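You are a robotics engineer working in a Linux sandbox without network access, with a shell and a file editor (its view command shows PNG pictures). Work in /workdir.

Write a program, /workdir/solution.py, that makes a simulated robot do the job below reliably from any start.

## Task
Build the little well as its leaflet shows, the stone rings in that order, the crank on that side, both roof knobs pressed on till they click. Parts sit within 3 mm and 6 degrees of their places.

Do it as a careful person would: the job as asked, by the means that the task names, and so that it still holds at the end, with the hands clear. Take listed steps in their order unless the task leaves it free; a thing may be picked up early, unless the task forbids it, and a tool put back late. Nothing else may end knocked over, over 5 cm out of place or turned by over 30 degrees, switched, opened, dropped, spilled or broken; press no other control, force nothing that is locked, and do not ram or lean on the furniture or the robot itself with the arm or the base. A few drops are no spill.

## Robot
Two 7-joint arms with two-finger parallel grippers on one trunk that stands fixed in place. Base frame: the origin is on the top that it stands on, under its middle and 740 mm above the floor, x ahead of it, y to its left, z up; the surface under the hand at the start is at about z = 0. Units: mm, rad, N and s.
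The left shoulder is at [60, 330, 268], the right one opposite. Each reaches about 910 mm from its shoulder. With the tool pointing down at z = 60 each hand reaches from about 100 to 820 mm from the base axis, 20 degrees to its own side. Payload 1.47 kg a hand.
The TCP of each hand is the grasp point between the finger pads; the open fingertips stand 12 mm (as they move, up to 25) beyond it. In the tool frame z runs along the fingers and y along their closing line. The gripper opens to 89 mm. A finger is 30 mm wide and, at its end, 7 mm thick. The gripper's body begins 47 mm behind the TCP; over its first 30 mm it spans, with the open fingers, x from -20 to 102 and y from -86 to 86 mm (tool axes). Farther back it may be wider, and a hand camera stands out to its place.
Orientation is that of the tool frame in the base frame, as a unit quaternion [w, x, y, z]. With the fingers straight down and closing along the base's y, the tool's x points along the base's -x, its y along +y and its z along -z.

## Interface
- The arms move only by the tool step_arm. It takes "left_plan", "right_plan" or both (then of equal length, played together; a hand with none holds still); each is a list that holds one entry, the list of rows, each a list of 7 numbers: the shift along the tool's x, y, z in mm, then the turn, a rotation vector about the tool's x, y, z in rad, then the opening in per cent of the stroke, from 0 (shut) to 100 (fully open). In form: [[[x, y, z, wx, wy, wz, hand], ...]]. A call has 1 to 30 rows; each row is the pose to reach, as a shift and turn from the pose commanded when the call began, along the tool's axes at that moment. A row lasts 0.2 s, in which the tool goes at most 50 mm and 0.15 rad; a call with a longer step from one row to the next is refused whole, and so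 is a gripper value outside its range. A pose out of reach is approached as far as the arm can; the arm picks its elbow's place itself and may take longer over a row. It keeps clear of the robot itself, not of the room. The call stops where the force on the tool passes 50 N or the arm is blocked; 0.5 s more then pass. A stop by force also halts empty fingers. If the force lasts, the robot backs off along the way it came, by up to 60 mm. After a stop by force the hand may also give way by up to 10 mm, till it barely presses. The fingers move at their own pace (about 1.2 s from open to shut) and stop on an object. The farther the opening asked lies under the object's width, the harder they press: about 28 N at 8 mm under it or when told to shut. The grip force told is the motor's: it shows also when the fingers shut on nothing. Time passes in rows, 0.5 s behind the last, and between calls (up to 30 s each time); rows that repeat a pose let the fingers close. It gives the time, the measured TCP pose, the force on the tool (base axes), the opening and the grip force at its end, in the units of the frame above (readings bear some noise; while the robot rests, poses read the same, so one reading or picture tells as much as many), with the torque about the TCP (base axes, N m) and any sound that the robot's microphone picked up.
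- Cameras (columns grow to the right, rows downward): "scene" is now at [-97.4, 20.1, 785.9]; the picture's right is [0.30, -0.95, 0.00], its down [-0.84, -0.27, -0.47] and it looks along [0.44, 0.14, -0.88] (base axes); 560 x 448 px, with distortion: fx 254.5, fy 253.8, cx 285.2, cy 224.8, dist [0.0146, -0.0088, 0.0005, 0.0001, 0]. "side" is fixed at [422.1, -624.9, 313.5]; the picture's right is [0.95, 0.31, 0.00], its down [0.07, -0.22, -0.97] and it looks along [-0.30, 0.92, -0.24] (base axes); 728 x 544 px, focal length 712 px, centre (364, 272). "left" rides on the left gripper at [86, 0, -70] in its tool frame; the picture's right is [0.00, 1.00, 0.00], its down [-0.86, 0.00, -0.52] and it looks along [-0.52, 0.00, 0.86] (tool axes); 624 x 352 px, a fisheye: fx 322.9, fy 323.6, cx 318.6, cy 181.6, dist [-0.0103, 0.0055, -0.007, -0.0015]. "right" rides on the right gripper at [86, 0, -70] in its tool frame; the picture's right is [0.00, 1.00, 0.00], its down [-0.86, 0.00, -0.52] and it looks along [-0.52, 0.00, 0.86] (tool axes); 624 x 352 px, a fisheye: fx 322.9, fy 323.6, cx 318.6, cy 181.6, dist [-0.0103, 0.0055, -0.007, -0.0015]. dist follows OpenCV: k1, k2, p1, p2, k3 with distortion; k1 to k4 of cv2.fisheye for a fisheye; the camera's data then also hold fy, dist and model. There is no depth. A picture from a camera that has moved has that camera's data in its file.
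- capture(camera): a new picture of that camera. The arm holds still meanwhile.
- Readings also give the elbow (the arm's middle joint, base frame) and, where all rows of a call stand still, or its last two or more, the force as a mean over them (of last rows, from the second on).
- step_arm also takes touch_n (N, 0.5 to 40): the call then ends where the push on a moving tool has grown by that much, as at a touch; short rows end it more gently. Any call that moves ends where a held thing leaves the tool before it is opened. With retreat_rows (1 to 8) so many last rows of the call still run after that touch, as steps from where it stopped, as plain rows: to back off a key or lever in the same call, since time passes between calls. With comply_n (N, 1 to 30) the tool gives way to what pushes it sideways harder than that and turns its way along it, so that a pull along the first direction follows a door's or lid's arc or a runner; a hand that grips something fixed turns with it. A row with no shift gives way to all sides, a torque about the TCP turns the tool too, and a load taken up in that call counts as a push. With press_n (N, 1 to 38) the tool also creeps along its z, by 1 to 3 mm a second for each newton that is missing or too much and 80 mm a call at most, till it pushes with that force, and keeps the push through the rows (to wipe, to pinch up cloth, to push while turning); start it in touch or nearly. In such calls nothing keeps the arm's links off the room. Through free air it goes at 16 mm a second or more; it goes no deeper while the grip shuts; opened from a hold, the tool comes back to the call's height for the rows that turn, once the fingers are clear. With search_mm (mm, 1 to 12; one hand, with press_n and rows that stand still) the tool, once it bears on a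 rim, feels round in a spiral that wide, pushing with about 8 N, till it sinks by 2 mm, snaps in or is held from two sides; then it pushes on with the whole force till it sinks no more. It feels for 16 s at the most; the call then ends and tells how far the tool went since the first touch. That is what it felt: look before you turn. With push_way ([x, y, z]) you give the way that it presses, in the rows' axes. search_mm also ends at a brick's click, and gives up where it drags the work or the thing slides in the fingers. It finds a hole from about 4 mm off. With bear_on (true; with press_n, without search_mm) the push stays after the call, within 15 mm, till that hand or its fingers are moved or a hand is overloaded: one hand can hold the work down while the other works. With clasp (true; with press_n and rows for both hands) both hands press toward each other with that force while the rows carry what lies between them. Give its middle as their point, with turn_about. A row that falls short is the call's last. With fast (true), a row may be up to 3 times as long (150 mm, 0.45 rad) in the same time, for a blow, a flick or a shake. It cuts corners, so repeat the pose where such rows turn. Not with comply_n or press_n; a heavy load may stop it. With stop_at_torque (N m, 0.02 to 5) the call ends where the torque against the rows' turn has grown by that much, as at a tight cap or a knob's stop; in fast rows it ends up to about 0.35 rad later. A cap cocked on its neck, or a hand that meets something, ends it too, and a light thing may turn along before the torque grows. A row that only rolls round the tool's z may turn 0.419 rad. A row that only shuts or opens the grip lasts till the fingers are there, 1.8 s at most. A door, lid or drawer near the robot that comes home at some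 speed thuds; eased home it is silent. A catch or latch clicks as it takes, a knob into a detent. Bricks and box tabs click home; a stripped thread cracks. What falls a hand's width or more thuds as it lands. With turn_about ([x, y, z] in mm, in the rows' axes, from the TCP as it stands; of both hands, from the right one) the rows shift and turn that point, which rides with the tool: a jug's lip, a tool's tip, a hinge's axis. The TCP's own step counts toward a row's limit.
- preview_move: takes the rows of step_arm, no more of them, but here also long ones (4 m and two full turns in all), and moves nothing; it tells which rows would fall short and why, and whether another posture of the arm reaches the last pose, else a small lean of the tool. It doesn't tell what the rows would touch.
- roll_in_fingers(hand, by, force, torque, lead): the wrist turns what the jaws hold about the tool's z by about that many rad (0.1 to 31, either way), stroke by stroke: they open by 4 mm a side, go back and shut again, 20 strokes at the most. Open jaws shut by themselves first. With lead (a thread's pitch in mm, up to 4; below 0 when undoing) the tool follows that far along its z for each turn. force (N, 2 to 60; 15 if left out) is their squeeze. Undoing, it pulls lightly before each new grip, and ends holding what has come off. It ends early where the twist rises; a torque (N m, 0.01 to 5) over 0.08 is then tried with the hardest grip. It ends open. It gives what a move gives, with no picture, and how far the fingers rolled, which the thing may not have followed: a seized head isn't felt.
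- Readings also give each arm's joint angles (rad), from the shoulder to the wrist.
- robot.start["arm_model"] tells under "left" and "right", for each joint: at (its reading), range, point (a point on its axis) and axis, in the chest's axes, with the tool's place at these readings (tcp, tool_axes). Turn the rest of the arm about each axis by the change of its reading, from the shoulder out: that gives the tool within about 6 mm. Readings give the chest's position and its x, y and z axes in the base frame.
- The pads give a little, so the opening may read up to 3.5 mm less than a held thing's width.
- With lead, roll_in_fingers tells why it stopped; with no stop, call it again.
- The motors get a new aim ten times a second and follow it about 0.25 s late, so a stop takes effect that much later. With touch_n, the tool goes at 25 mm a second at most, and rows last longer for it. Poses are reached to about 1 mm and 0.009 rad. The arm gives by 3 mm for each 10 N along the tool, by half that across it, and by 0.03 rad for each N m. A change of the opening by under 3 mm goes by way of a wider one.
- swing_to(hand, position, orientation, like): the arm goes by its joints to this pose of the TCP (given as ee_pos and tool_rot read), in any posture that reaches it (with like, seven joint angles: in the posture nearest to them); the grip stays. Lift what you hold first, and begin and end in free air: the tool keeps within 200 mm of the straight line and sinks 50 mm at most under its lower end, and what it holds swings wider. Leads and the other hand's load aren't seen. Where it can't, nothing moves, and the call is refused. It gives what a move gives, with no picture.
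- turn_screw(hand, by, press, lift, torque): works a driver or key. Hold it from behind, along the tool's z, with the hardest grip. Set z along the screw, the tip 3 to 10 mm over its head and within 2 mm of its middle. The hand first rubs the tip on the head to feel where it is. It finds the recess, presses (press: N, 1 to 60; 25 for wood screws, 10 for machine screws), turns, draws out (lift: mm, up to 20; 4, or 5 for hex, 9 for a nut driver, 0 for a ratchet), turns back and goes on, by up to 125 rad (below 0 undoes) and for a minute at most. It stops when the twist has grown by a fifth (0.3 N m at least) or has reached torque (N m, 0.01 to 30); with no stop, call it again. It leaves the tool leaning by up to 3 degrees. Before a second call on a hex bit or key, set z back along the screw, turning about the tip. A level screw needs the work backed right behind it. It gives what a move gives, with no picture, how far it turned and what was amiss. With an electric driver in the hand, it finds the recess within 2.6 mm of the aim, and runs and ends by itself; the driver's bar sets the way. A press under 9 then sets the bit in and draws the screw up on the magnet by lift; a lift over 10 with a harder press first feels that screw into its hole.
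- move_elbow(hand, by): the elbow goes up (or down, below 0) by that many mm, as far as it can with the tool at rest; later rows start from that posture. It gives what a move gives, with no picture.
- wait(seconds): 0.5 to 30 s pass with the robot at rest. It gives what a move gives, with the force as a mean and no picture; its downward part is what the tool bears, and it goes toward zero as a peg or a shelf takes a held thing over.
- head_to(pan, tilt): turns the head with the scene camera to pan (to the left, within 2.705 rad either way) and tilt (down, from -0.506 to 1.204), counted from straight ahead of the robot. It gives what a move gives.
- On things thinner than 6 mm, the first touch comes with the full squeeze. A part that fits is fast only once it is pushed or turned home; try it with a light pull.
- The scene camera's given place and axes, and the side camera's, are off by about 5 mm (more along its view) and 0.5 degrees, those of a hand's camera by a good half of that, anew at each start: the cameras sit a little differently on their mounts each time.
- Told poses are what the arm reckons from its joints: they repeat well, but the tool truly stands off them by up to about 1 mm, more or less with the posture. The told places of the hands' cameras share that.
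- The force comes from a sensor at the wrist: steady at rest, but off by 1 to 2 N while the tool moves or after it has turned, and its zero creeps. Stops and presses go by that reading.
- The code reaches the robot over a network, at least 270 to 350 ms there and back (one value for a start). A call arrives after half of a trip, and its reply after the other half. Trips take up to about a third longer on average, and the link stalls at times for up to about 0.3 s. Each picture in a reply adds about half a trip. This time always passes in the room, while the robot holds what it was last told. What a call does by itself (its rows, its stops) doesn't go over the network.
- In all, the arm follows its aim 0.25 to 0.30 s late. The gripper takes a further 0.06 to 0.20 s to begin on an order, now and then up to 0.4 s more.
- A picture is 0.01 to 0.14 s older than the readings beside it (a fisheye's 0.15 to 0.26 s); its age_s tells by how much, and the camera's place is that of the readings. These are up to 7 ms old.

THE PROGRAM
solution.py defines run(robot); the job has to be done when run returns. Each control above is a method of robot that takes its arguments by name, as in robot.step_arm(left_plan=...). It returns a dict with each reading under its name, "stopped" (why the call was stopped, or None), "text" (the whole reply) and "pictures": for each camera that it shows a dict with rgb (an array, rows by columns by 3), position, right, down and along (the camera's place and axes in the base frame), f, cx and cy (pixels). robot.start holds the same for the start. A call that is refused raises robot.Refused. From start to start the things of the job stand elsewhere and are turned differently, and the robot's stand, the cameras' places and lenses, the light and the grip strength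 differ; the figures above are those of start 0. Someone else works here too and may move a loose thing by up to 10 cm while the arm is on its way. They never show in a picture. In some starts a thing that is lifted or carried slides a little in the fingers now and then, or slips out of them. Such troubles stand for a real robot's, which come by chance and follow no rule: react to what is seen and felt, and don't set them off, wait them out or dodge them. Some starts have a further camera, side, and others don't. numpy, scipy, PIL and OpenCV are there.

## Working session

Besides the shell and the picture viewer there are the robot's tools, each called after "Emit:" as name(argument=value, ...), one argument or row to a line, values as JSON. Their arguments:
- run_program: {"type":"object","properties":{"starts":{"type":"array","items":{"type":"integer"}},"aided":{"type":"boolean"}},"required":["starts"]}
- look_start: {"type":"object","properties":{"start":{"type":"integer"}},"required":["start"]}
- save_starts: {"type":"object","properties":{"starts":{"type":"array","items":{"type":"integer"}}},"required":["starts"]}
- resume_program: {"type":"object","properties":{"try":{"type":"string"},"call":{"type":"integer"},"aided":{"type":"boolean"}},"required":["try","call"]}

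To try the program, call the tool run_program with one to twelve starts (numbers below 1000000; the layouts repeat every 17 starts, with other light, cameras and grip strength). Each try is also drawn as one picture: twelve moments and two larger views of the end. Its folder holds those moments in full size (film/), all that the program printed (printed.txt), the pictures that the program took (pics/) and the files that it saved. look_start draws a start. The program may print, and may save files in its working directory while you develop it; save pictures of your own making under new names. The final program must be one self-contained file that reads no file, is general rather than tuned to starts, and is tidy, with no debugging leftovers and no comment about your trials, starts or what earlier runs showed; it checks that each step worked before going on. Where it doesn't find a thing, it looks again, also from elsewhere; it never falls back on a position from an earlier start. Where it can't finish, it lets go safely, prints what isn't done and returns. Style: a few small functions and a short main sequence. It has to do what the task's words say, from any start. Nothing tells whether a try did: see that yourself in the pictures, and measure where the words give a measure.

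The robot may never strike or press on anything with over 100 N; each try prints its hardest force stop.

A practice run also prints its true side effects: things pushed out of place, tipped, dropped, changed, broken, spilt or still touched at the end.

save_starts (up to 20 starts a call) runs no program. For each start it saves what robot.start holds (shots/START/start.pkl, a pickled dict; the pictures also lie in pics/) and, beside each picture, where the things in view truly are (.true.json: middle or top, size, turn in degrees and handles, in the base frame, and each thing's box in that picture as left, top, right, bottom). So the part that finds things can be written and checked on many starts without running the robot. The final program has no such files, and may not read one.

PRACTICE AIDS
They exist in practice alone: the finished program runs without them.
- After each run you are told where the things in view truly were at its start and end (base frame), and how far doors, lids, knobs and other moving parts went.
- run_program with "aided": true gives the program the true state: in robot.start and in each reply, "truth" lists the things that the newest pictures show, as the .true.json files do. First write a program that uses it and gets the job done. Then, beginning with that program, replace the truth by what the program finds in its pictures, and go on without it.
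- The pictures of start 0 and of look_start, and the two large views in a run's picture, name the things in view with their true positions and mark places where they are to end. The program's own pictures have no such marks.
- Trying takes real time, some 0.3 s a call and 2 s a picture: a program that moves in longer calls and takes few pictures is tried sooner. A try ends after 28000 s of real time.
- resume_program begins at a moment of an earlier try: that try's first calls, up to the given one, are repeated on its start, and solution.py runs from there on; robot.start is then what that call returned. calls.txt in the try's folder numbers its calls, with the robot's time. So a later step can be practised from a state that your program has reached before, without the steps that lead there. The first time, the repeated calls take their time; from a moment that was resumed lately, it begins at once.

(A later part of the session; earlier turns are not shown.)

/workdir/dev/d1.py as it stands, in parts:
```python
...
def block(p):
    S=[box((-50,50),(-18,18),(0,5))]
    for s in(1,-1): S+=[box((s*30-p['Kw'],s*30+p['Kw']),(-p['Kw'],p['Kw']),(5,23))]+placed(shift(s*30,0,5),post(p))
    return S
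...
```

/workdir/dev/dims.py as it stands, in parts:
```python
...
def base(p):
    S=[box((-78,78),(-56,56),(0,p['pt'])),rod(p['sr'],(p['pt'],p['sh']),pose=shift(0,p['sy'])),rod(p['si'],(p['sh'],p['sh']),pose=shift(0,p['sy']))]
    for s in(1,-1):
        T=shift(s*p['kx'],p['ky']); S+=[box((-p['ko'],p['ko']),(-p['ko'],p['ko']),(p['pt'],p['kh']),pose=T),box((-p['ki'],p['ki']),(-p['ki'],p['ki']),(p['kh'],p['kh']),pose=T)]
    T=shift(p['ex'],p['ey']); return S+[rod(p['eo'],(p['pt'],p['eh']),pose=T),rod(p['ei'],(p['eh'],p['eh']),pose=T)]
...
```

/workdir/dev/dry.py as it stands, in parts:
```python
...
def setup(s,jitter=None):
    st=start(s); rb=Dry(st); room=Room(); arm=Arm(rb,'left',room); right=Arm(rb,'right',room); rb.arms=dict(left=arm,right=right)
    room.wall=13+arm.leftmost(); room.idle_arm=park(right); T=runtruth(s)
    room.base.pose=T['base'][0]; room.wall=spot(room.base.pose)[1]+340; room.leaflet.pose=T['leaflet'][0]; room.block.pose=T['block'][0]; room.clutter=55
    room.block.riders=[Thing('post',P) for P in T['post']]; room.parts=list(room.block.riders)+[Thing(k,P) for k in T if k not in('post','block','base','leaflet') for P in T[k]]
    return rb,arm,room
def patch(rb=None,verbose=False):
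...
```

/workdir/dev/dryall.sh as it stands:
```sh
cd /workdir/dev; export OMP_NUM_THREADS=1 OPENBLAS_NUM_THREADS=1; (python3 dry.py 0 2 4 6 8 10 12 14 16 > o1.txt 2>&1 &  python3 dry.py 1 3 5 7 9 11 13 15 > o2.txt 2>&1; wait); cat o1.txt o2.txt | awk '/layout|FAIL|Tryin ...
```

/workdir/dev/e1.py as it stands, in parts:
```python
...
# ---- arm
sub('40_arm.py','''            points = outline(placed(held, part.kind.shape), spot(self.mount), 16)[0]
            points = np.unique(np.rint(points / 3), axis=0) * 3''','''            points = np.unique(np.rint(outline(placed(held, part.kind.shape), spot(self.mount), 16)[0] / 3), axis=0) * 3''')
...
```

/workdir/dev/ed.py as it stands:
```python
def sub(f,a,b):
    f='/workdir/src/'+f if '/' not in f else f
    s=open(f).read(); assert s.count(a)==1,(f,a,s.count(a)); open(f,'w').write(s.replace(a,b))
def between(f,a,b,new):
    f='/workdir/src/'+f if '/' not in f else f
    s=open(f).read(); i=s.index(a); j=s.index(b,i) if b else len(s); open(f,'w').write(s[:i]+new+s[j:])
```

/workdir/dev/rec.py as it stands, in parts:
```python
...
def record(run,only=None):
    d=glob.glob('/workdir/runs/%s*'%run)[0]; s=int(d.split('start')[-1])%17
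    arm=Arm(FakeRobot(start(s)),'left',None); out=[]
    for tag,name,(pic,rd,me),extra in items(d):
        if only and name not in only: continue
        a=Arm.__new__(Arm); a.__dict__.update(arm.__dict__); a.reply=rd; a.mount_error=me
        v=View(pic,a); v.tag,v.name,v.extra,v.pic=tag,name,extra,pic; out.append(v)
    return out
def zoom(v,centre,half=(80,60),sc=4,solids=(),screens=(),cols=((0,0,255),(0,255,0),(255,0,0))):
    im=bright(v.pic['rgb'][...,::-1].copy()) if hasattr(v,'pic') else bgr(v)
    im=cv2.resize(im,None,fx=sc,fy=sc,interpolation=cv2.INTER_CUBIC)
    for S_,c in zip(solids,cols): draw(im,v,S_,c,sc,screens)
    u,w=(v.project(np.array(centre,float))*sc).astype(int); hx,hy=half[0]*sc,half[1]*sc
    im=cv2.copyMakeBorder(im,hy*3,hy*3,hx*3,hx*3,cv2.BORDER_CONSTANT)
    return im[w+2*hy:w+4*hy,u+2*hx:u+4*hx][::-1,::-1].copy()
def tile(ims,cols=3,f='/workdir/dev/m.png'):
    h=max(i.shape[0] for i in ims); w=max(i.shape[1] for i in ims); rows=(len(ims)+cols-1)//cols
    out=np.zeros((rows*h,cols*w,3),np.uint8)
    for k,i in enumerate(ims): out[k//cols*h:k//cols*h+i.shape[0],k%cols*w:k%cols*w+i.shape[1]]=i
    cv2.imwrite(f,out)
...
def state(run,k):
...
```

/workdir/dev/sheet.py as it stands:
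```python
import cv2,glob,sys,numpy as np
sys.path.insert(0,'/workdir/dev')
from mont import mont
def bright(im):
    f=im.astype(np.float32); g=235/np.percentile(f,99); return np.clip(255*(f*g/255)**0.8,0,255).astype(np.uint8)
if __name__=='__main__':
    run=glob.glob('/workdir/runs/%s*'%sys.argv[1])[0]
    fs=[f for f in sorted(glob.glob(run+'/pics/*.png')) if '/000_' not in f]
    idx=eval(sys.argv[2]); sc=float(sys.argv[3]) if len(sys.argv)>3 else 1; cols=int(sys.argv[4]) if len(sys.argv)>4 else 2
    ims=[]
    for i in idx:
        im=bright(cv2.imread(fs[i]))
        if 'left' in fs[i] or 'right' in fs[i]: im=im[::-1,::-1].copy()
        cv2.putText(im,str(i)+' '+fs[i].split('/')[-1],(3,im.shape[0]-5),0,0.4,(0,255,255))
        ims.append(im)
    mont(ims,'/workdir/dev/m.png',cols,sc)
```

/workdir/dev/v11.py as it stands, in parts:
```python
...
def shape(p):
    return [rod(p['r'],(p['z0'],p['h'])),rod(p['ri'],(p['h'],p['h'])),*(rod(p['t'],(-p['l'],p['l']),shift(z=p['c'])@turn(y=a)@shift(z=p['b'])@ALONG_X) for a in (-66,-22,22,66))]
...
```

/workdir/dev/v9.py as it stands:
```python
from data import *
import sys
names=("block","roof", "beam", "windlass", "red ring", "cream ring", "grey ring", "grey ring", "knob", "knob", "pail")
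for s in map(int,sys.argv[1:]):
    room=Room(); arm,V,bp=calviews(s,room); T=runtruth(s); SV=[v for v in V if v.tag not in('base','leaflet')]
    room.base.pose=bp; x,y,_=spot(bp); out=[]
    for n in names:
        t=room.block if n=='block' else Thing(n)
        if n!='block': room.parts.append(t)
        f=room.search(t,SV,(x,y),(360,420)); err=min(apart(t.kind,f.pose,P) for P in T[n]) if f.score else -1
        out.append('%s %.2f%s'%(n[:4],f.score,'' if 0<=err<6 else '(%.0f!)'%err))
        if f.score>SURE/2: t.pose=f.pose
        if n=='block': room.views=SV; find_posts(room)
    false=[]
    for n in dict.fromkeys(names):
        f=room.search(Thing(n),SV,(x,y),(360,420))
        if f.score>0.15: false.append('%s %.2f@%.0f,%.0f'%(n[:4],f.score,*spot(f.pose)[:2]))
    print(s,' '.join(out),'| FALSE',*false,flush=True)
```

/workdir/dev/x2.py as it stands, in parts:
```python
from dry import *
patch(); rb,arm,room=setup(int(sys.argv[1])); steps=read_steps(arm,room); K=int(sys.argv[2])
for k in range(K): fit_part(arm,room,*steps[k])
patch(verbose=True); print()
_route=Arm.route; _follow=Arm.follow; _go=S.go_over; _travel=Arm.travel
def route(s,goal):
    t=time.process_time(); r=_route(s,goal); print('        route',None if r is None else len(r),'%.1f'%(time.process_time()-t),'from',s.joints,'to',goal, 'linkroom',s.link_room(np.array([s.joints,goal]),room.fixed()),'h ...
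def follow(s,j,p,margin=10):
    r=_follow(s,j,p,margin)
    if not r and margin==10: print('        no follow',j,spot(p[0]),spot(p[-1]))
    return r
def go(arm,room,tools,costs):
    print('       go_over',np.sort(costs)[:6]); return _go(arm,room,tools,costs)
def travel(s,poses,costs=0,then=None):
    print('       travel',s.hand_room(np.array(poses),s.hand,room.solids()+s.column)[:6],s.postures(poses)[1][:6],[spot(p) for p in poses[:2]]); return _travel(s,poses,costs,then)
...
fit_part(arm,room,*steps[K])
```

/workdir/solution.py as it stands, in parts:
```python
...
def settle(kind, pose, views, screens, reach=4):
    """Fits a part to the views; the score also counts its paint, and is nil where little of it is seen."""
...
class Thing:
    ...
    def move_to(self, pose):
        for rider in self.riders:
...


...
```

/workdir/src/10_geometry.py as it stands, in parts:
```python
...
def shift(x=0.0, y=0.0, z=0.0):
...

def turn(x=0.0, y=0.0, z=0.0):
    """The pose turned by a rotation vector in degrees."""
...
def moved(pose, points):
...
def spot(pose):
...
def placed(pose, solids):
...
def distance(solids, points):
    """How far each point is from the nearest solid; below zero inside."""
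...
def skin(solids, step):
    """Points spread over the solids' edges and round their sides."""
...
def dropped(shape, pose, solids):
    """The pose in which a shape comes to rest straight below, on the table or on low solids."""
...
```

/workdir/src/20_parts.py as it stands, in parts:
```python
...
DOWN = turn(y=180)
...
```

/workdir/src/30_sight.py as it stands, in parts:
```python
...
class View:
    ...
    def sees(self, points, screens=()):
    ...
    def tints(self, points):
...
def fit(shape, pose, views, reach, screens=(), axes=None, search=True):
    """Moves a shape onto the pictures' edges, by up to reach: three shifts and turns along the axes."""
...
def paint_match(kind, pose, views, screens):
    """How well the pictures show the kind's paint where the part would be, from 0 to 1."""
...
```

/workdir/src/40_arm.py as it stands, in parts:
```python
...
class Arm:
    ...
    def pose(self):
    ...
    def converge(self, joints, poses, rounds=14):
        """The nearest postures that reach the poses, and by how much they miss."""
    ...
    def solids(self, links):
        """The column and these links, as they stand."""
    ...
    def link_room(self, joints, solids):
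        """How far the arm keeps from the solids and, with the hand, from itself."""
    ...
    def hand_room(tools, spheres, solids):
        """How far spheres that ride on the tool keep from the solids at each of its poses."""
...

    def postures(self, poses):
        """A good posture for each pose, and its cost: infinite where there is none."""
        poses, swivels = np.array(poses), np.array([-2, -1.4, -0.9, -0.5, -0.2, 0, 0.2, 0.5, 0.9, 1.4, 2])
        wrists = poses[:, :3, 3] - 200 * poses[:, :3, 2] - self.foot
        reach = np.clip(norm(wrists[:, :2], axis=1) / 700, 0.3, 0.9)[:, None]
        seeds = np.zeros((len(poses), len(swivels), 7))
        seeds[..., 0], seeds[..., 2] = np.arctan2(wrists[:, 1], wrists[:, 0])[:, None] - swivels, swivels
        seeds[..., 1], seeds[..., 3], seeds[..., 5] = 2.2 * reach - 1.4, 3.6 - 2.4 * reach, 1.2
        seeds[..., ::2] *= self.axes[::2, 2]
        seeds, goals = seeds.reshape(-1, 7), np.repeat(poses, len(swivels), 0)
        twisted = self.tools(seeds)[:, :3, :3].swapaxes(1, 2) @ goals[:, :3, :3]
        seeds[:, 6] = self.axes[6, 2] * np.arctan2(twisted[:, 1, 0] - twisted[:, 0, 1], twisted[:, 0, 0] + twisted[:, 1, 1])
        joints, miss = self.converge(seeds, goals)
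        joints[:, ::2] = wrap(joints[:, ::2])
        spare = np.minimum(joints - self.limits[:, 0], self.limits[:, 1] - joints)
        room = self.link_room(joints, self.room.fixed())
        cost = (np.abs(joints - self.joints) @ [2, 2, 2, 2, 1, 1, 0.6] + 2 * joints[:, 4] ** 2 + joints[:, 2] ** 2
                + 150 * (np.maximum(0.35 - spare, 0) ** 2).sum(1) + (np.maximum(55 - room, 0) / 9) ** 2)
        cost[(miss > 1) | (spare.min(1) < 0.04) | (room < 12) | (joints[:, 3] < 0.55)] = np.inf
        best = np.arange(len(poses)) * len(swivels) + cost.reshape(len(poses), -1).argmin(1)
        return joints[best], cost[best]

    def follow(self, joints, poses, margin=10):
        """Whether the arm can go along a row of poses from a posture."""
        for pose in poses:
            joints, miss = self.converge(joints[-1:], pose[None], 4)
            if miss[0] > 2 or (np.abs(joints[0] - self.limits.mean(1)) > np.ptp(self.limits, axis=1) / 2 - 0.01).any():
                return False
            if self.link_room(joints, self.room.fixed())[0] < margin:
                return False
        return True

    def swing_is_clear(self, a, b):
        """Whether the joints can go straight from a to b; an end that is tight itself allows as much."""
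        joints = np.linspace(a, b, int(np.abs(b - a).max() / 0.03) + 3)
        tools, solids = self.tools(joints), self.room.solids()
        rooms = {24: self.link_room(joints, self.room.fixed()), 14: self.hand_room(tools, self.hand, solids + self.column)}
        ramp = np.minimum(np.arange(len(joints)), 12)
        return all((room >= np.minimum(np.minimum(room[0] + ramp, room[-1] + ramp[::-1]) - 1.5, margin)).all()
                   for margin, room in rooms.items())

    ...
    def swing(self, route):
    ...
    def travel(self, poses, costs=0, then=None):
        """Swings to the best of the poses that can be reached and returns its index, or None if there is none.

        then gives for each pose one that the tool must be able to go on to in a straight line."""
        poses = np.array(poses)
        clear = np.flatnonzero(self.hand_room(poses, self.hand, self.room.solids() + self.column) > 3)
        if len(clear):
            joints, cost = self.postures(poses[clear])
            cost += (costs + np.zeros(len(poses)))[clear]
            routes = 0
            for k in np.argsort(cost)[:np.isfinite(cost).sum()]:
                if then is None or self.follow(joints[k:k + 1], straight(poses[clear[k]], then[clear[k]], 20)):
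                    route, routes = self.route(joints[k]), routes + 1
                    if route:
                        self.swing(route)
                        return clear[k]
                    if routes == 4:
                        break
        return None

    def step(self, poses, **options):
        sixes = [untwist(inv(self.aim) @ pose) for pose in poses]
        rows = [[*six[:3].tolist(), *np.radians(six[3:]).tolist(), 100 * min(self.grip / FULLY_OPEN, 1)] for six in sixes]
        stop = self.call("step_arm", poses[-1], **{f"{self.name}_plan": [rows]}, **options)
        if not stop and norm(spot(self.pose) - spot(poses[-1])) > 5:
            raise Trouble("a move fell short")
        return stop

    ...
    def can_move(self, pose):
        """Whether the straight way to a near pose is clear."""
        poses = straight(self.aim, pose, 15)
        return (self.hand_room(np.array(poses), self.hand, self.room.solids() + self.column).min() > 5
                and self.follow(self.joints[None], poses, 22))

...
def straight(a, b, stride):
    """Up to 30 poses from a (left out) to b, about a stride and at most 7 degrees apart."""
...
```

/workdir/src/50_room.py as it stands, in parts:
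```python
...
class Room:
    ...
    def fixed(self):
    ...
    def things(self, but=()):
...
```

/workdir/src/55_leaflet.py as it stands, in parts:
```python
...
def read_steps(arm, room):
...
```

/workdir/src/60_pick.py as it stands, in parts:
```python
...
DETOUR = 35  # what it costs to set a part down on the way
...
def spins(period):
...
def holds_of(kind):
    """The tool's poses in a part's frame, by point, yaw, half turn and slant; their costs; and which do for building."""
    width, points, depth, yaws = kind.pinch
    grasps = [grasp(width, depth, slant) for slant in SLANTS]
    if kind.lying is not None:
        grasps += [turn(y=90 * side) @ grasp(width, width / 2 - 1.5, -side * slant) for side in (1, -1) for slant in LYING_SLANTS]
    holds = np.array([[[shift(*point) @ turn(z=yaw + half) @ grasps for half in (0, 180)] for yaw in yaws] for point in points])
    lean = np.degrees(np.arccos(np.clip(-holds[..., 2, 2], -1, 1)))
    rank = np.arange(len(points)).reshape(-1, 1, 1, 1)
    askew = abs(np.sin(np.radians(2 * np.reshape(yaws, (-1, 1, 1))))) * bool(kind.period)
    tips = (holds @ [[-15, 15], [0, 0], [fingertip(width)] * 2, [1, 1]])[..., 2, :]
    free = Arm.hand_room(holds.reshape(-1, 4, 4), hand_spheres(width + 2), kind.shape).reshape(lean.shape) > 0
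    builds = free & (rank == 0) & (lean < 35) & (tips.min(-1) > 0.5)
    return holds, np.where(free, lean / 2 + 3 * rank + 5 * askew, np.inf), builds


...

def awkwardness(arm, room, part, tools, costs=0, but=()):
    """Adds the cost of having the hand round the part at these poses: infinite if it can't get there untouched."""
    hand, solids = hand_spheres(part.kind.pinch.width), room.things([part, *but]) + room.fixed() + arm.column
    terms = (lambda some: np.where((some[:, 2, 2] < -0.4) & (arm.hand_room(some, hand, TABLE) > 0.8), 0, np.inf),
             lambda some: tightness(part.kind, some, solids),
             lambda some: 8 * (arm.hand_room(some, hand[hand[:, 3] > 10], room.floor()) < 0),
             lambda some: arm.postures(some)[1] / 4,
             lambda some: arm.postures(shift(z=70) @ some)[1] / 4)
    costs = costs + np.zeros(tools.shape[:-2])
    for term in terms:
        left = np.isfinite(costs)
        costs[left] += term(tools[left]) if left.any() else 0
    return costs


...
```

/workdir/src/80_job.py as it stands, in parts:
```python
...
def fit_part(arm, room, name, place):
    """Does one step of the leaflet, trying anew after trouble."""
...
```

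```bash
cd /workdir/dev && export OMP_NUM_THREADS=1 OPENBLAS_NUM_THREADS=1 && python3 - <<'EOF'
from ed import *
between('40_arm.py','''        poses = np.array(poses)
        clear = np.flatnonzero(''','''    def step(''','''        poses = np.array(poses)
        costs, ends = costs + np.zeros(len(poses)), poses if then is None else then
        clear = np.flatnonzero(self.hand_room(poses, self.hand, self.room.solids() + self.column) > 3)
        offers = []
        for these in ([poses] if then is None else [poses, then]) if len(clear) else ():
            joints, cost = self.postures(these[clear])
            offers += zip(cost + costs[clear] + 3 * (these is then), clear, self.converge(joints, poses[clear])[0])
        offers = sorted((offer for offer in offers if offer[0] < np.inf), key=lambda offer: offer[0])
        usable = ((k, joints) for _, k, joints in offers if self.follow(joints, [poses[k], *straight(poses[k], ends[k], 20)]))
        for k, joints in itertools.islice(usable, 4):
            route = self.route(joints)
            if route:
                self.swing(route)
                return k
        return None

''')
sub('40_arm.py','''        for pose in poses:
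            joints, miss = self.converge(joints[-1:], pose[None], 4)''','''        for pose in poses:
            joints, miss = self.converge(joints.reshape(1, 7), pose[None], 4)''')
sub('40_arm.py','self.follow(self.joints[None], poses, 22)','self.follow(self.joints, poses, 22)')
EOF
cd .. && ./build.sh dev/log.py && cd dev; python3 x2.py 16 4 2>&1 | cut -c1-220
cat > x3.py <<'EOF'
# dry runs with a fallen or moved part
from dry import *
import traceback
patch()
for seed in map(int,sys.argv[1:]):
    dice=np.random.default_rng(seed); s=int(dice.integers(17)); rb,arm,room=setup(s); steps=read_steps(arm,room)
    K=int(dice.choice([0,2,3,4,4,4,5,5,6,6,7,8,9,10,10,11,11]))
    for name,place in steps[:K]:
        p=[t for t in room.loose if t.name==name][0]; p.pose=room.base.pose@place.pose; room.base.riders.append(p)
        if p in room.block.riders: room.block.riders.remove(p)
    name,place=steps[K]; p=[t for t in room.loose if t.name==name][0]
    if p in room.block.riders: room.block.riders.remove(p)
    old=p.pose; b=spot(room.base.pose)
    for _ in range(200):
        at=spot(old)+(b-spot(old))*dice.choice([0,dice.uniform(),1])+dice.normal(0,35,3); rest=p.kind.lying if p.kind.lying is not None else np.eye(4)
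        if name=='post': rest=rest@turn(z=dice.choice([0,90,180]))@shift(z=0); rest=shift(-60)@rest
        P=shift(*at[:2])@turn(z=dice.uniform(0,360))@rest
        if name=='post' and skin(placed(P,p.kind.shape),5)[:,2].min()<-1: continue
        P=dropped(p.kind.shape,P,room.things([p]))
        if distance(room.things([p])+arm.column+room.fixed(),skin(placed(P,p.kind.shape),5)).min()>-0.5 and np.ptp(moved(P,p.kind.probes)[:,2])<25 and spot(P@p.kind.shape[0].pose)[2]<35: break
    p.pose=P; arm.grip=20
    for t in room.loose:
        if t.name==name and t is not p: t.name='other'
    arm.travel([shift(*b[:2],300)@turn(z=180)@DOWN])
    print(seed,'layout',s,name,'at',(spot(P@p.kind.shape[0].pose)-b).round(),'axis',P[:3,2].round(1),end=' '); t1=time.process_time()
    try: fit_part(arm,room,name,place); print('ok %.0f'%(time.process_time()-t1))
    except Trouble as e: print('FAILED',e)
    except Exception: traceback.print_exc()
    sys.stdout.flush()
EOF
(timeout 540 python3 x3.py $(seq 0 29) > o1.txt 2>&1 & timeout 540 python3 x3.py $(seq 30 59) > o2.txt 2>&1; wait); cat o1.txt o2.txt | uniq | cut -c1-330
```

```text
[grey ring lean 0 c 4] [cream ring lean 0 c 2] [grey ring lean 0 c 4] [red ring lean 16 c 19] 
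      offer pail 15.15 pail 0.01
       go_over [15.12 15.66 15.99 16.36 16.85 16.92]
       travel [21.69 21.89 21.89 21.69 21.69 21.89] [7.82 6.9  5.66 8.9  6.03 6.86] [array([ 482.27, -117.29,   98.16]), array([ 482.34, -117.12,   96.83])]
        route 1 0.0 from [ 0.31 -0.34  0.47  2.7   0.16  1.04 -0.15] to [ 0.43  0.63  0.43  1.63 -0.16  0.87 -1.06] linkroom [64.27 77.16] handroom [24.48 21.89]
      hold pail cost 15.99 ready True lean 8.00 [-0.94  0.   36.83]
       go_over [23.58   inf]
       travel [16.1] [20.12] [array([203.8 , 195.84, 110.83])]
        no follow [ 0.21 -0.99  0.75  2.99  0.55  1.15  1.95] [203.8  195.84 110.83] [203.8  195.84  50.83]
        no follow [ 0.5  -0.85  0.41  3.02  0.23  1.04  2.21] [203.8  195.84 110.83] [203.8  195.84  50.83]
Trying anew: found no clear way
       go_over [4.94 4.94 4.98 5.01 5.26 5.57]
       travel [13.6 13.6 13.6 13.6 13.6 13.6] [3.69 3.71 3.81 3.85 4.36 4.71] [array([235.18, -89.53, 108.33]), array([235.06, -90.  , 108.33])]
        route 1 0.0 from [ 0.42  0.62  0.44  1.62 -0.15  0.9  -1.06] to [ 0.66  0.22  0.5   2.15 -0.03  0.91 -2.49] linkroom [ 82.69 116.14] handroom [14.1 13.6]
      set down pail [236.  -90.   -0.5] tilt 0.00 4.94
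      offer pail 12.15 pail 0.03
       go_over [12.13 12.15 12.54 12.7  12.88 12.89]
       travel [15.57 15.57 15.57 15.58 15.58 15.58] [2.8  0.97 2.88 1.8  2.14 0.26] [array([235.34, -89.62,  98.16]), array([235.34, -89.62,  98.16])]
        route 1 0.0 from [ 0.66  0.24  0.5   2.16 -0.04  0.88 -2.48] to [ 0.64  0.33  0.5   2.04  0.    1.04 -2.53] linkroom [119.35 100.6 ] handroom [15.08 15.57]
      hold pail cost 12.15 ready True lean 16.00 [-0.76  0.   38.16]
       go_over [16.72   inf]
       travel [16.84] [11.96] [array([203.8 , 195.66, 112.16])]
        route 1 0.1 from [ 0.63  0.31  0.51  2.03  0.01  1.07 -2.54] to [ 0.3  -0.8   0.7   2.93  0.32  1.12  2.17] linkroom [96.9  46.33] handroom [14.84 16.84]
0 layout 14 windlass at [177.  20.   8.] axis [0. 0. 1.] [windlass lean 0 c 2] ok 2
1 layout 8 post at [ 56. 173.  29.] axis [ 0.5 -0.9  0. ] [post lean 40 c 80] [set down post [246. -40.] tilt 0] [post lean 0 c 3] ok 5
2 layout 14 pail at [36. 79. 22.] axis [ 0.8  0.6 -0.2] [pail lean 48 c 109] [set down pail [394.  37.] tilt 28] [pail lean 16 c 15] ok 5
3 layout 13 grey ring at [-106.   81.    6.] axis [0. 0. 1.] [grey ring lean 32 c 64] ok 4
4 layout 12 knob at [-60.   9.  16.] axis [-0.8  0.4 -0.5] Trying anew: can't get at the knob
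Trying anew: can't get at the knob
FAILED gave up on the knob
5 layout 11 knob at [-64. -37.   8.] axis [0.  0.9 0.3] Trying anew: can't get at the knob
Trying anew: can't get at the knob
FAILED gave up on the knob
6 layout 7 post at [ 18. 117.  29.] axis [ 0.4 -0.9 -0.2] [post lean 40 c 96] [set down post [256. -90.] tilt 0] [post lean 0 c 4] ok 5
7 layout 16 windlass at [117. -40.   8.] axis [0. 0. 1.] [windlass lean 0 c 3] ok 2
8 layout 12 pail at [  26. -357.   10.] axis [-0.9  0.4  0. ] [pail lean 56 c 84] [set down pail [385. -29.] tilt 90] [pail lean 56 c 79] [set down pail [385. -29.] tilt 90] [pail lean 56 c 79] [set down pail [385. -29.] tilt 90] [pail lean 56 c 79] [set down pail [385. -29.] tilt 90] [pail lean 56 c 79] [set down pail [385. -29
9 layout 7 knob at [126. -82.   7.] axis [ 0.6 -0.8  0. ] [knob lean 48 c 86] [set down knob [248. -86.] tilt 90] [knob lean 32 c 76] [set down knob [258. -93.] tilt 22] [knob lean 8 c 4] ok 13
10 layout 13 knob at [-34. -43.  20.] axis [-0. -1.  0.] Trying anew: can't get at the knob
Trying anew: can't get at the knob
FAILED gave up on the knob
11 layout 2 red ring at [-74. -63.  13.] axis [-0.3 -0.   1. ] [red ring lean 16 c 22] ok 4
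12 layout 10 pail at [110. -64.  10.] axis [-1.  -0.3  0. ] [pail lean 56 c 84] [set down pail [357. -59.] tilt 90] [pail lean 56 c 79] [set down pail [357. -59.] tilt 90] [pail lean 56 c 79] [set down pail [357. -59.] tilt 90] [pail lean 56 c 79] [set down pail [357. -59.] tilt 90] [pail lean 56 c 79] [set down pail [357. -59.]
13 layout 15 knob at [-123.  164.    7.] axis [-0.8 -0.7  0. ] Trying anew: can't get at the knob
Trying anew: can't get at the knob
FAILED gave up on the knob
14 layout 2 knob at [  94. -238.    7.] axis [ 0.1 -1.   0. ] [knob lean 56 c 84] [set down knob [406.   9.] tilt 90] [knob lean 32 c 75] [set down knob [348. -43.] tilt 22] [knob lean 8 c 4] ok 13
15 layout 15 beam at [172.  19.   5.] axis [0. 0. 1.] [beam lean 0 c 3] ok 2
16 layout 9 post at [33. 67. 33.] axis [ 0.7 -0.7  0. ] [post lean 32 c 52] ok 1
17 layout 12 knob at [-101. -189.    7.] axis [-0.8 -0.6  0. ] [knob lean 66 c 87] [set down knob [370. -32.] tilt 90] [knob lean 32 c 76] [set down knob [369. -42.] tilt 22] [knob lean 8 c 4] ok 12
18 layout 15 post at [-36.  74.  20.] axis [-0.6 -0.7  0.2] Trying anew: can't get at the post
Trying anew: can't get at the post
FAILED gave up on the post
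19 layout 10 post at [-66.  14.  19.] axis [-1.  -0.3 -0.2] [post lean 40 c 100] [set down post [346. -40.] tilt 0] [post lean 0 c 3] ok 5
20 layout 15 pail at [-40. -77.  23.] axis [-0.1  1.   0. ] [pail lean 66 c 142] [set down pail [247. -51.] tilt 90] [pail lean 32 c 77] [set down pail [339. -36.] tilt 22] [pail lean 8 c 9] ok 7
21 layout 5 knob at [ 73. -54.   7.] axis [-0.9  0.5  0. ] Trying anew: can't get at the knob
Trying anew: can't get at the knob
FAILED gave up on the knob
22 layout 13 post at [-62.  94.  31.] axis [-0.7  0.6 -0.3] [other lean 0 c 52] [set down other [266. -40.] tilt 0] [post lean 90 c 114] [set down post [354. -76.] tilt 90] [post lean 32 c 45] Trying anew: found no clear way
[set down post [386. -20.] tilt 0] [post lean 0 c 3] ok 10
23 layout 0 beam at [116.  17.   5.] axis [0. 0. 1.] [beam lean 0 c 3] ok 2
24 layout 6 pail at [ -89. -199.   10.] axis [-0.8  0.5  0. ] [pail lean 90 c 99] [set down pail [ 307. -109.] tilt 90] [pail lean 32 c 77] [set down pail [300. -97.] tilt 22] [pail lean 16 c 12] ok 8
25 layout 8 red ring at [-80. -84.  12.] axis [-0.2 -0.1  1. ] [red ring lean 0 c 5] ok 4
26 layout 14 post at [ 39. 173.  26.] axis [-0.6 -0.8 -0.2] [post lean 66 c 124] Trying anew: found no clear way
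Trying anew: found no clear way
FAILED gave up on the post
27 layout 0 beam at [182. -43.   5.] axis [0. 0. 1.] [beam lean 8 c 19] ok 2
28 layout 11 knob at [ -39. -131.    7.] axis [-1.  -0.1  0. ] [knob lean 56 c 83] [set down knob [270. -48.] tilt 90] [knob lean 56 c 79] [set down knob [270. -48.] tilt 90] [knob lean 56 c 79] [set down knob [270. -48.] tilt 90] [knob lean 56 c 79] [set down knob [270. -48.] tilt 90] [knob lean 56 c 79] [set down knob [270. -4
29 layout 15 grey ring at [ -22. -211.    6.] axis [0. 0. 1.] [grey ring lean 0 c 4] ok 5
30 layout 1 pail at [  43. -159.   10.] axis [-0.5  0.9  0. ] [pail lean 56 c 81] [set down pail [366. 338.] tilt 90] [pail lean 56 c 79] [set down pail [366. 338.] tilt 90] [pail lean 56 c 79] [set down pail [366. 338.] tilt 90] [pail lean 56 c 79] [set down pail [366. 338.] tilt 90] [pail lean 56 c 79] [set down pail [366. 338
31 layout 9 knob at [-107. -244.    7.] axis [0.9 0.3 0. ] [knob lean 32 c 78] [set down knob [293. -88.] tilt 22] [knob lean 8 c 5] ok 9
32 layout 14 red ring at [-86. -89.   6.] axis [0. 0. 1.] [red ring lean 8 c 10] ok 4
33 layout 14 post at [-28.  19.  27.] axis [0.7 0.7 0.2] [post lean 56 c 134] [set down post [386.  30.] tilt 0] [post lean 0 c 3] ok 4
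34 layout 1 grey ring at [  -0. -248.    6.] axis [0. 0. 1.] [grey ring lean 0 c 8] ok 4
35 layout 1 pail at [  65. -145.   10.] axis [-0.8  0.5  0. ] [pail lean 56 c 82] [set down pail [366. 338.] tilt 90] [pail lean 56 c 79] [set down pail [366. 338.] tilt 90] [pail lean 56 c 79] [set down pail [366. 338.] tilt 90] [pail lean 56 c 79] [set down pail [366. 338.] tilt 90] [pail lean 56 c 79] [set down pail [366. 338
36 layout 6 pail at [ -42. -121.   10.] axis [-1.  -0.2  0. ] [pail lean 66 c 88] [set down pail [ 307. -109.] tilt 90] [pail lean 32 c 77] [set down pail [304. -90.] tilt 22] [pail lean 16 c 12] ok 8
37 layout 2 beam at [188. 195.   8.] axis [ 0. -0.  1.] [beam lean 8 c 10] ok 2
38 layout 4 post at [-56. -12.  19.] axis [ 0.4 -0.9  0. ] [post lean 40 c 139] [set down post [286. -40.] tilt 0] [post lean 0 c 3] ok 5
39 layout 16 post at [ 38. 208.  18.] axis [ 0.3 -0.9  0.2] [post lean 40 c 77] [set down post [236. -90.] tilt 0] [post lean 0 c 3] ok 6
40 layout 9 roof at [100. 180.  23.] axis [0. 0. 1.] [roof lean 0 c 3] ok 2
41 layout 11 knob at [  70. -231.    7.] axis [ 0.6 -0.8  0. ] [knob lean 48 c 86] [set down knob [258. -35.] tilt 90] [knob lean 32 c 77] [set down knob [368. -43.] tilt 22] [knob lean 8 c 4] ok 14
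42 layout 1 knob at [115. -14.   7.] axis [ 0.1 -1.   0. ] [knob lean 32 c 102] [set down knob [369. 362.] tilt 22] [knob lean 8 c 4] ok 10
43 layout 8 beam at [ 70. -84.  15.] axis [0.6 0.1 0.8] [beam lean 0 c 15] ok 2
44 layout 11 red ring at [-144.  -51.    6.] axis [0. 0. 1.] [red ring lean 8 c 11] ok 5
45 layout 15 post at [ 41. 131.  32.] axis [-0.3 -1.   0. ] [post lean 48 c 80] [set down post [266. -40.] tilt 0] [post lean 0 c 3] ok 6
46 layout 8 knob at [  84. -163.    7.] axis [-0.7 -0.7  0. ] [knob lean 32 c 79] [set down knob [349. -40.] tilt 22] [knob lean 8 c 4] ok 10
47 layout 1 roof at [142. 164.  28.] axis [-0.   0.1  1. ] [roof lean 0 c 2] ok 2
48 layout 2 post at [47. 24. 19.] axis [-0.1 -1.   0. ] Trying anew: can't get at the post
Trying anew: can't get at the post
FAILED gave up on the post
49 layout 0 post at [-94. 162.   6.] axis [ 0.2 -1.   0. ] Trying anew: can't get at the post
Trying anew: can't get at the post
FAILED gave up on the post
50 layout 13 knob at [-45.  60.  22.] axis [0.7 0.5 0.5] Trying anew: can't get at the knob
Trying anew: can't get at the knob
FAILED gave up on the knob
51 layout 6 knob at [ 195. -181.    7.] axis [ 0.3 -0.9  0. ] [knob lean 56 c 89] [set down knob [336. -21.] tilt 90] [knob lean 32 c 76] [set down knob [298. -93.] tilt 22] [knob lean 8 c 4] ok 13
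52 layout 16 windlass at [87. 70. 17.] axis [0.3 0.7 0.7] [windlass lean 16 c 36] ok 2
53 layout 12 grey ring at [-32. -40.  19.] axis [0. 0. 1.] [grey ring lean 8 c 75] ok 4
54 layout 5 pail at [ 58. -97.  10.] axis [-0.5 -0.9  0. ] [pail lean 32 c 90] [set down pail [250. -47.] tilt 22] [pail lean 8 c 10] ok 5
55 layout 16 knob at [ 133. -210.    7.] axis [-0.3 -1.   0. ] [knob lean 56 c 84] [set down knob [360. -22.] tilt 90] [knob lean 32 c 76] [set down knob [318. -93.] tilt 22] [knob lean 8 c 4] ok 14
56 layout 6 roof at [110. 215.  23.] axis [0. 0. 1.] [roof lean 0 c 3] ok 2
57 layout 1 beam at [-77.  44.  17.] axis [-0.3  0.3  0.9] [beam lean 0 c 13] ok 3
58 layout 8 pail at [-53. -16.  23.] axis [-0.3  0.9  0. ] Trying anew: can't get at the pail
Trying anew: can't get at the pail
FAILED gave up on the pail
59 layout 13 post at [ 17. 134.  30.] axis [ 0.2 -1.   0. ] [post lean 48 c 80] [set down post [266. -40.] tilt 0] [post lean 0 c 3] ok 6
```

```bash
cd /workdir/dev && export OMP_NUM_THREADS=1 OPENBLAS_NUM_THREADS=1 && python3 - <<'EOF'
from ed import *
between('40_arm.py','''    def follow(''','''    def swing_is_clear(''','''    def follow(self, joints, poses, margin=10):
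        """Whether the arm can go from each of the postures along its column of poses."""
        can = True
        for row in np.reshape(poses, (-1, len(joints), 4, 4)):
            joints, miss = self.converge(joints, row, 4)
            can &= (miss < 2) & (self.spare(joints).min(1) > 0.01) & (self.link_room(joints, self.room.fixed()) > margin)
        return can

''')
sub('40_arm.py','''        spare = np.minimum(joints - self.limits[:, 0], self.limits[:, 1] - joints)
        room = self.link_room(joints, self.room.fixed())
''','''        spare, room = self.spare(joints), self.link_room(joints, self.room.fixed())
''')
sub('40_arm.py','''    def postures(self, poses):''','''    def spare(self, joints):
        return np.minimum(joints - self.limits[:, 0], self.limits[:, 1] - joints)

    def postures(self, poses):''')
sub('40_arm.py','self.follow(joints, [poses[k], *straight(poses[k], ends[k], 20)]))','self.follow(joints[None], [poses[k], *straight(poses[k], ends[k], 20)]))')
sub('40_arm.py','self.follow(self.joints, poses, 22)','self.follow(self.joints[None], poses, 22)[0]')
sub('60_pick.py','''             lambda some: arm.postures(some)[1] / 4,
''','''             lambda some: strain(arm, some),
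''')
sub('60_pick.py','''def awkwardness(''','''def strain(arm, tools):
    """The cost of the postures at these poses, which is more where the arm can't rise from them as it is."""
    joints, costs = arm.postures(tools)
    return costs / 4 + 20 * ~arm.follow(joints, [shift(z=rise) @ tools for rise in (25, 50, 75)])


def awkwardness(''')
sub('60_pick.py','lean / 2 + 3 * rank + 5 * askew','lean / 2 + DETOUR * (lean > 45) + 3 * rank + 5 * askew')
EOF
cd .. && ./build.sh dev/log.py && cd dev; (timeout 540 python3 x3.py 8 12 28 30 35 26 22 > o3.txt 2>&1; cat o3.txt | uniq | cut -c1-330) ; bash dryall.sh
```

```text
8 layout 12 pail at [  26. -357.   10.] axis [-0.9  0.4  0. ] [pail lean 32 c 84] [set down pail [366. -32.] tilt 22] [pail lean 8 c 9] ok 5
12 layout 10 pail at [110. -64.  10.] axis [-1.  -0.3  0. ] [pail lean 40 c 90] [set down pail [346. -32.] tilt 22] [pail lean 8 c 10] ok 6
28 layout 11 knob at [ -39. -131.    7.] axis [-1.  -0.1  0. ] [knob lean 56 c 118] [set down knob [270. -48.] tilt 90] [knob lean 32 c 78] [set down knob [268. -43.] tilt 22] [knob lean 8 c 4] ok 16
30 layout 1 pail at [  43. -159.   10.] axis [-0.5  0.9  0. ] [pail lean 40 c 92] [set down pail [ 70. 607.] tilt 22] [pail lean 0 c 2] ok 6
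35 layout 1 pail at [  65. -145.   10.] axis [-0.8  0.5  0. ] [pail lean 40 c 85] [set down pail [ 73. 604.] tilt 22] [pail lean 0 c 2] ok 5
26 layout 14 post at [ 39. 173.  26.] axis [-0.6 -0.8 -0.2] [post lean 66 c 159] Trying anew: found no clear way
Trying anew: found no clear way
FAILED gave up on the post
22 layout 13 post at [-62.  94.  31.] axis [-0.7  0.6 -0.3] [other lean 0 c 52] [set down other [266. -40.] tilt 0] [post lean 90 c 149] [set down post [354. -76.] tilt 90] [post lean 32 c 65] Trying anew: found no clear way
[set down post [386. -20.] tilt 0] [post lean 0 c 3] ok 10
== layout 0
   cream ring [cream ring lean 32 c 64] swings 4 room 40 cpu 5.2
   grey ring [grey ring lean 24 c 45] swings 3 room 31 cpu 4.6
== layout 2
   cream ring [cream ring lean 24 c 63] swings 4 room 22 cpu 4.7
   knob [knob lean 32 c 36] swings 4 room 87 cpu 4.9
== layout 4
   cream ring [cream ring lean 32 c 65] swings 4 room 46 cpu 5.0
== layout 6
== layout 8
== layout 10
== layout 12
   grey ring [post lean 0 c 56] [set down post [266. -20.] tilt 0] [grey ring lean 32 c 69] swings 7 room 17 cpu 6.8
== layout 14
   cream ring [cream ring lean 32 c 71] swings 4 room 25 cpu 4.0
== layout 16
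   knob [knob lean 32 c 36] swings 4 room 61 cpu 4.8
== layout 1
   cream ring [cream ring lean 32 c 75] swings 3 room 21 cpu 4.4
== layout 3
   beam [beam lean 32 c 33] swings 4 room 26 cpu 2.9
== layout 5
   cream ring [post lean 0 c 54] [set down post [266. -40.] tilt 0] [cream ring lean 32 c 78] swings 7 room 20 cpu 8.3
== layout 7
   cream ring [cream ring lean 16 c 31] swings 3 room 36 cpu 5.0
== layout 9
== layout 11
   cream ring [cream ring lean 16 c 34] swings 3 room 42 cpu 4.7
   red ring [red ring lean 0 c 21] swings 7 room 23 cpu 12.6
== layout 13
   cream ring [cream ring lean 16 c 33] swings 2 room 30 cpu 4.5
   grey ring [post lean 8 c 58] [set down post [246. 420.] tilt 0] [post lean 0 c 53] [set down post [246. -40.] tilt 0] [grey ring lean 32 c 61] swings 11 room 28 cpu 10.7
== layout 15
   knob [knob lean 32 c 52] swings 4 room 19 cpu 5.3
```

```bash
cd /workdir/dev && export OMP_NUM_THREADS=1 OPENBLAS_NUM_THREADS=1 && python3 -m pyflakes ../solution.py 2>&1 | head; (python3 v9.py 0 2 4 6 8 > o1.txt 2>&1 & python3 v9.py 1 3 12 13 16 > o2.txt 2>&1; wait); cat o1.txt o2.txt
cat > x4.py <<'EOF'
# post score in hover views, pail yaw in check views
from rec import *
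from w7 import tr
for r in (35,38,41,42,44,45,48):
    arm,room,steps=state('022_start%d'%r,5); out=[]
    for v in record('022_start%d'%r,('post',)):
        if v.tag=='hover':
            room.block.move_to(v.extra[1]); p=min(room.block.riders,key=lambda p:norm(spot(p.pose)[:2]-moved(v.tool,(0,0,60))[:2]))
            out.append(settle(p.kind,p.pose,[v],room.things([p])).score)
    print(r,np.array(out))
EOF
python3 x4.py
```

```text
python3.13: No module named pyflakes
Traceback (most recent call last):
  File "/workdir/dev/v9.py", line 10, in <module>
    f=room.search(t,SV,(x,y),(360,420)); err=min(apart(t.kind,f.pose,P) for P in T[n]) if f.score else -1
                                             ~~~^^^^^^^^^^^^^^^^^^^^^^^^^^^^^^^^^^^^^^
  File "/workdir/dev/v9.py", line 10, in <genexpr>
    f=room.search(t,SV,(x,y),(360,420)); err=min(apart(t.kind,f.pose,P) for P in T[n]) if f.score else -1
                                                 ^^^^^
NameError: name 'apart' is not defined. Did you mean: 'park'?
Traceback (most recent call last):
  File "/workdir/dev/v9.py", line 10, in <module>
    f=room.search(t,SV,(x,y),(360,420)); err=min(apart(t.kind,f.pose,P) for P in T[n]) if f.score else -1
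                                             ~~~^^^^^^^^^^^^^^^^^^^^^^^^^^^^^^^^^^^^^^
  File "/workdir/dev/v9.py", line 10, in <genexpr>
    f=room.search(t,SV,(x,y),(360,420)); err=min(apart(t.kind,f.pose,P) for P in T[n]) if f.score else -1
                                                 ^^^^^
NameError: name 'apart' is not defined. Did you mean: 'park'?
35 [0.44 0.36]
38 [0.22 0.  ]
41 [0.22 0.23]
42 [0.24 0.31]
44 [0.2  0.25]
45 [0.19 0.29]
48 [0.22 0.31]
```

```bash
cd /workdir/dev && export OMP_NUM_THREADS=1 OPENBLAS_NUM_THREADS=1 && cat >> data.py <<'EOF'
def apart(kind, a, b):
    ends = kind.probes[[0, -1]] * (bool(kind.period), bool(kind.period), 1)
    return min(norm(moved(a, ends) - moved(b @ spin, ends), axis=1).max() for spin in spins(kind.period))
EOF
(python3 v9.py 0 2 4 6 8 > o1.txt 2>&1 & python3 v9.py 1 3 12 13 16 > o2.txt 2>&1; wait); cat o1.txt o2.txt
cat > x4.py <<'EOF'
from rec import *
ims=[]
for r in (35,38,41,42,44,45,48):
    arm,room,steps=state('022_start%d'%r,5); out=[]
    for v in record('022_start%d'%r,('post',)):
        if v.tag=='hover':
            room.block.move_to(v.extra[2]); p=min(room.block.riders,key=lambda p:norm(spot(p.pose)[:2]-moved(v.tool,(0,0,20))[:2]))
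            sc=room.things([p]); f=fit(p.kind.shape,p.pose,[v],(4,4,0,0,0,20),sc); pr=moved(f.pose,p.kind.probes)
            print(r,'edge %.2f seen %.2f paint %.2f'%(f.score,f.seen,paint_match(p.kind,f.pose,[v],sc)),v.sees(pr,sc)*1,v.tints(pr).mean(0))
            ims.append(zoom(v,moved(p.pose,(0,0,100)),(80,80),2,[placed(f.pose,p.kind.shape)],sc))
tile(ims,5)
EOF
python3 x4.py
```

```text
0 bloc 0.36 roof 0.51 beam 0.58 wind 0.46 red  0.55 crea 0.51 grey 0.59 grey 0.51 knob 0.46 knob 0.44 pail 0.28 | FALSE grey 0.19@409,-215 pail 0.15@425,-231
2 bloc 0.26 roof 0.33 beam 0.41 wind 0.30 red  0.51 crea 0.48 grey 0.46 grey 0.40 knob 0.40 knob 0.34 pail 0.23(7!) | FALSE grey 0.19@458,-159 pail 0.17@556,118
4 bloc 0.35 roof 0.43 beam 0.67 wind 0.49 red  0.58 crea 0.59 grey 0.63 grey 0.61 knob 0.63 knob 0.52 pail 0.26 | FALSE crea 0.18@665,476 grey 0.19@454,-170 pail 0.17@586,279
6 bloc 0.31 roof 0.49 beam 0.50 wind 0.14(81!) red  0.61 crea 0.44 grey 0.57 grey 0.52 knob 0.57 knob 0.48 pail 0.26 | FALSE roof 0.17@268,-167 grey 0.18@409,-211 pail 0.18@417,-240
8 bloc 0.41 roof 0.55 beam 0.59 wind 0.47 red  0.42 crea 0.57 grey 0.65 grey 0.61 knob 0.58 knob 0.58 pail 0.28(8!) | FALSE roof 0.17@566,9 grey 0.39@409,14 pail 0.18@222,-177
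1 bloc 0.33 roof 0.45 beam 0.55 wind 0.41 red  0.58 crea 0.58 grey 0.59 grey 0.58 knob 0.52 knob 0.52 pail 0.32(7!) | FALSE grey 0.19@465,237 knob 0.15@306,718 pail 0.22@605,466
3 bloc 0.40 roof 0.55 beam 0.55 wind 0.42 red  0.52 crea 0.50 grey 0.57 grey 0.53 knob 0.52 knob 0.48 pail 0.29(11!) | FALSE crea 0.15@592,-21 grey 0.16@537,-245 pail 0.18@323,-198
12 bloc 0.35 roof 0.45 beam 0.62 wind 0.43 red  0.54 crea 0.47 grey 0.57 grey 0.44 knob 0.50 knob 0.45 pail 0.25 | FALSE pail 0.23@605,278
13 bloc 0.39 roof 0.51 beam 0.65 wind 0.47 red  0.52 crea 0.56 grey 0.58 grey 0.51 knob 0.58 knob 0.55 pail 0.32(8!) | FALSE roof 0.15@319,-118 beam 0.16@272,307 grey 0.18@462,-163 knob 0.18@598,66 pail 0.19@375,-156
16 bloc 0.25 roof 0.45 beam 0.49 wind 0.31 red  0.45 crea 0.36 grey 0.53 grey 0.44 knob 0.40 knob 0.32 pail 0.37 | FALSE knob 0.15@543,2 pail 0.21@561,228Traceback (most recent call last):
  File "/workdir/dev/x4.py", line 7, in <module>
    room.block.move_to(v.extra[2]); p=min(room.block.riders,key=lambda p:norm(spot(p.pose)[:2]-moved(v.tool,(0,0,20))[:2]))
                       ~~~~~~~^^^
IndexError: tuple index out of range
```

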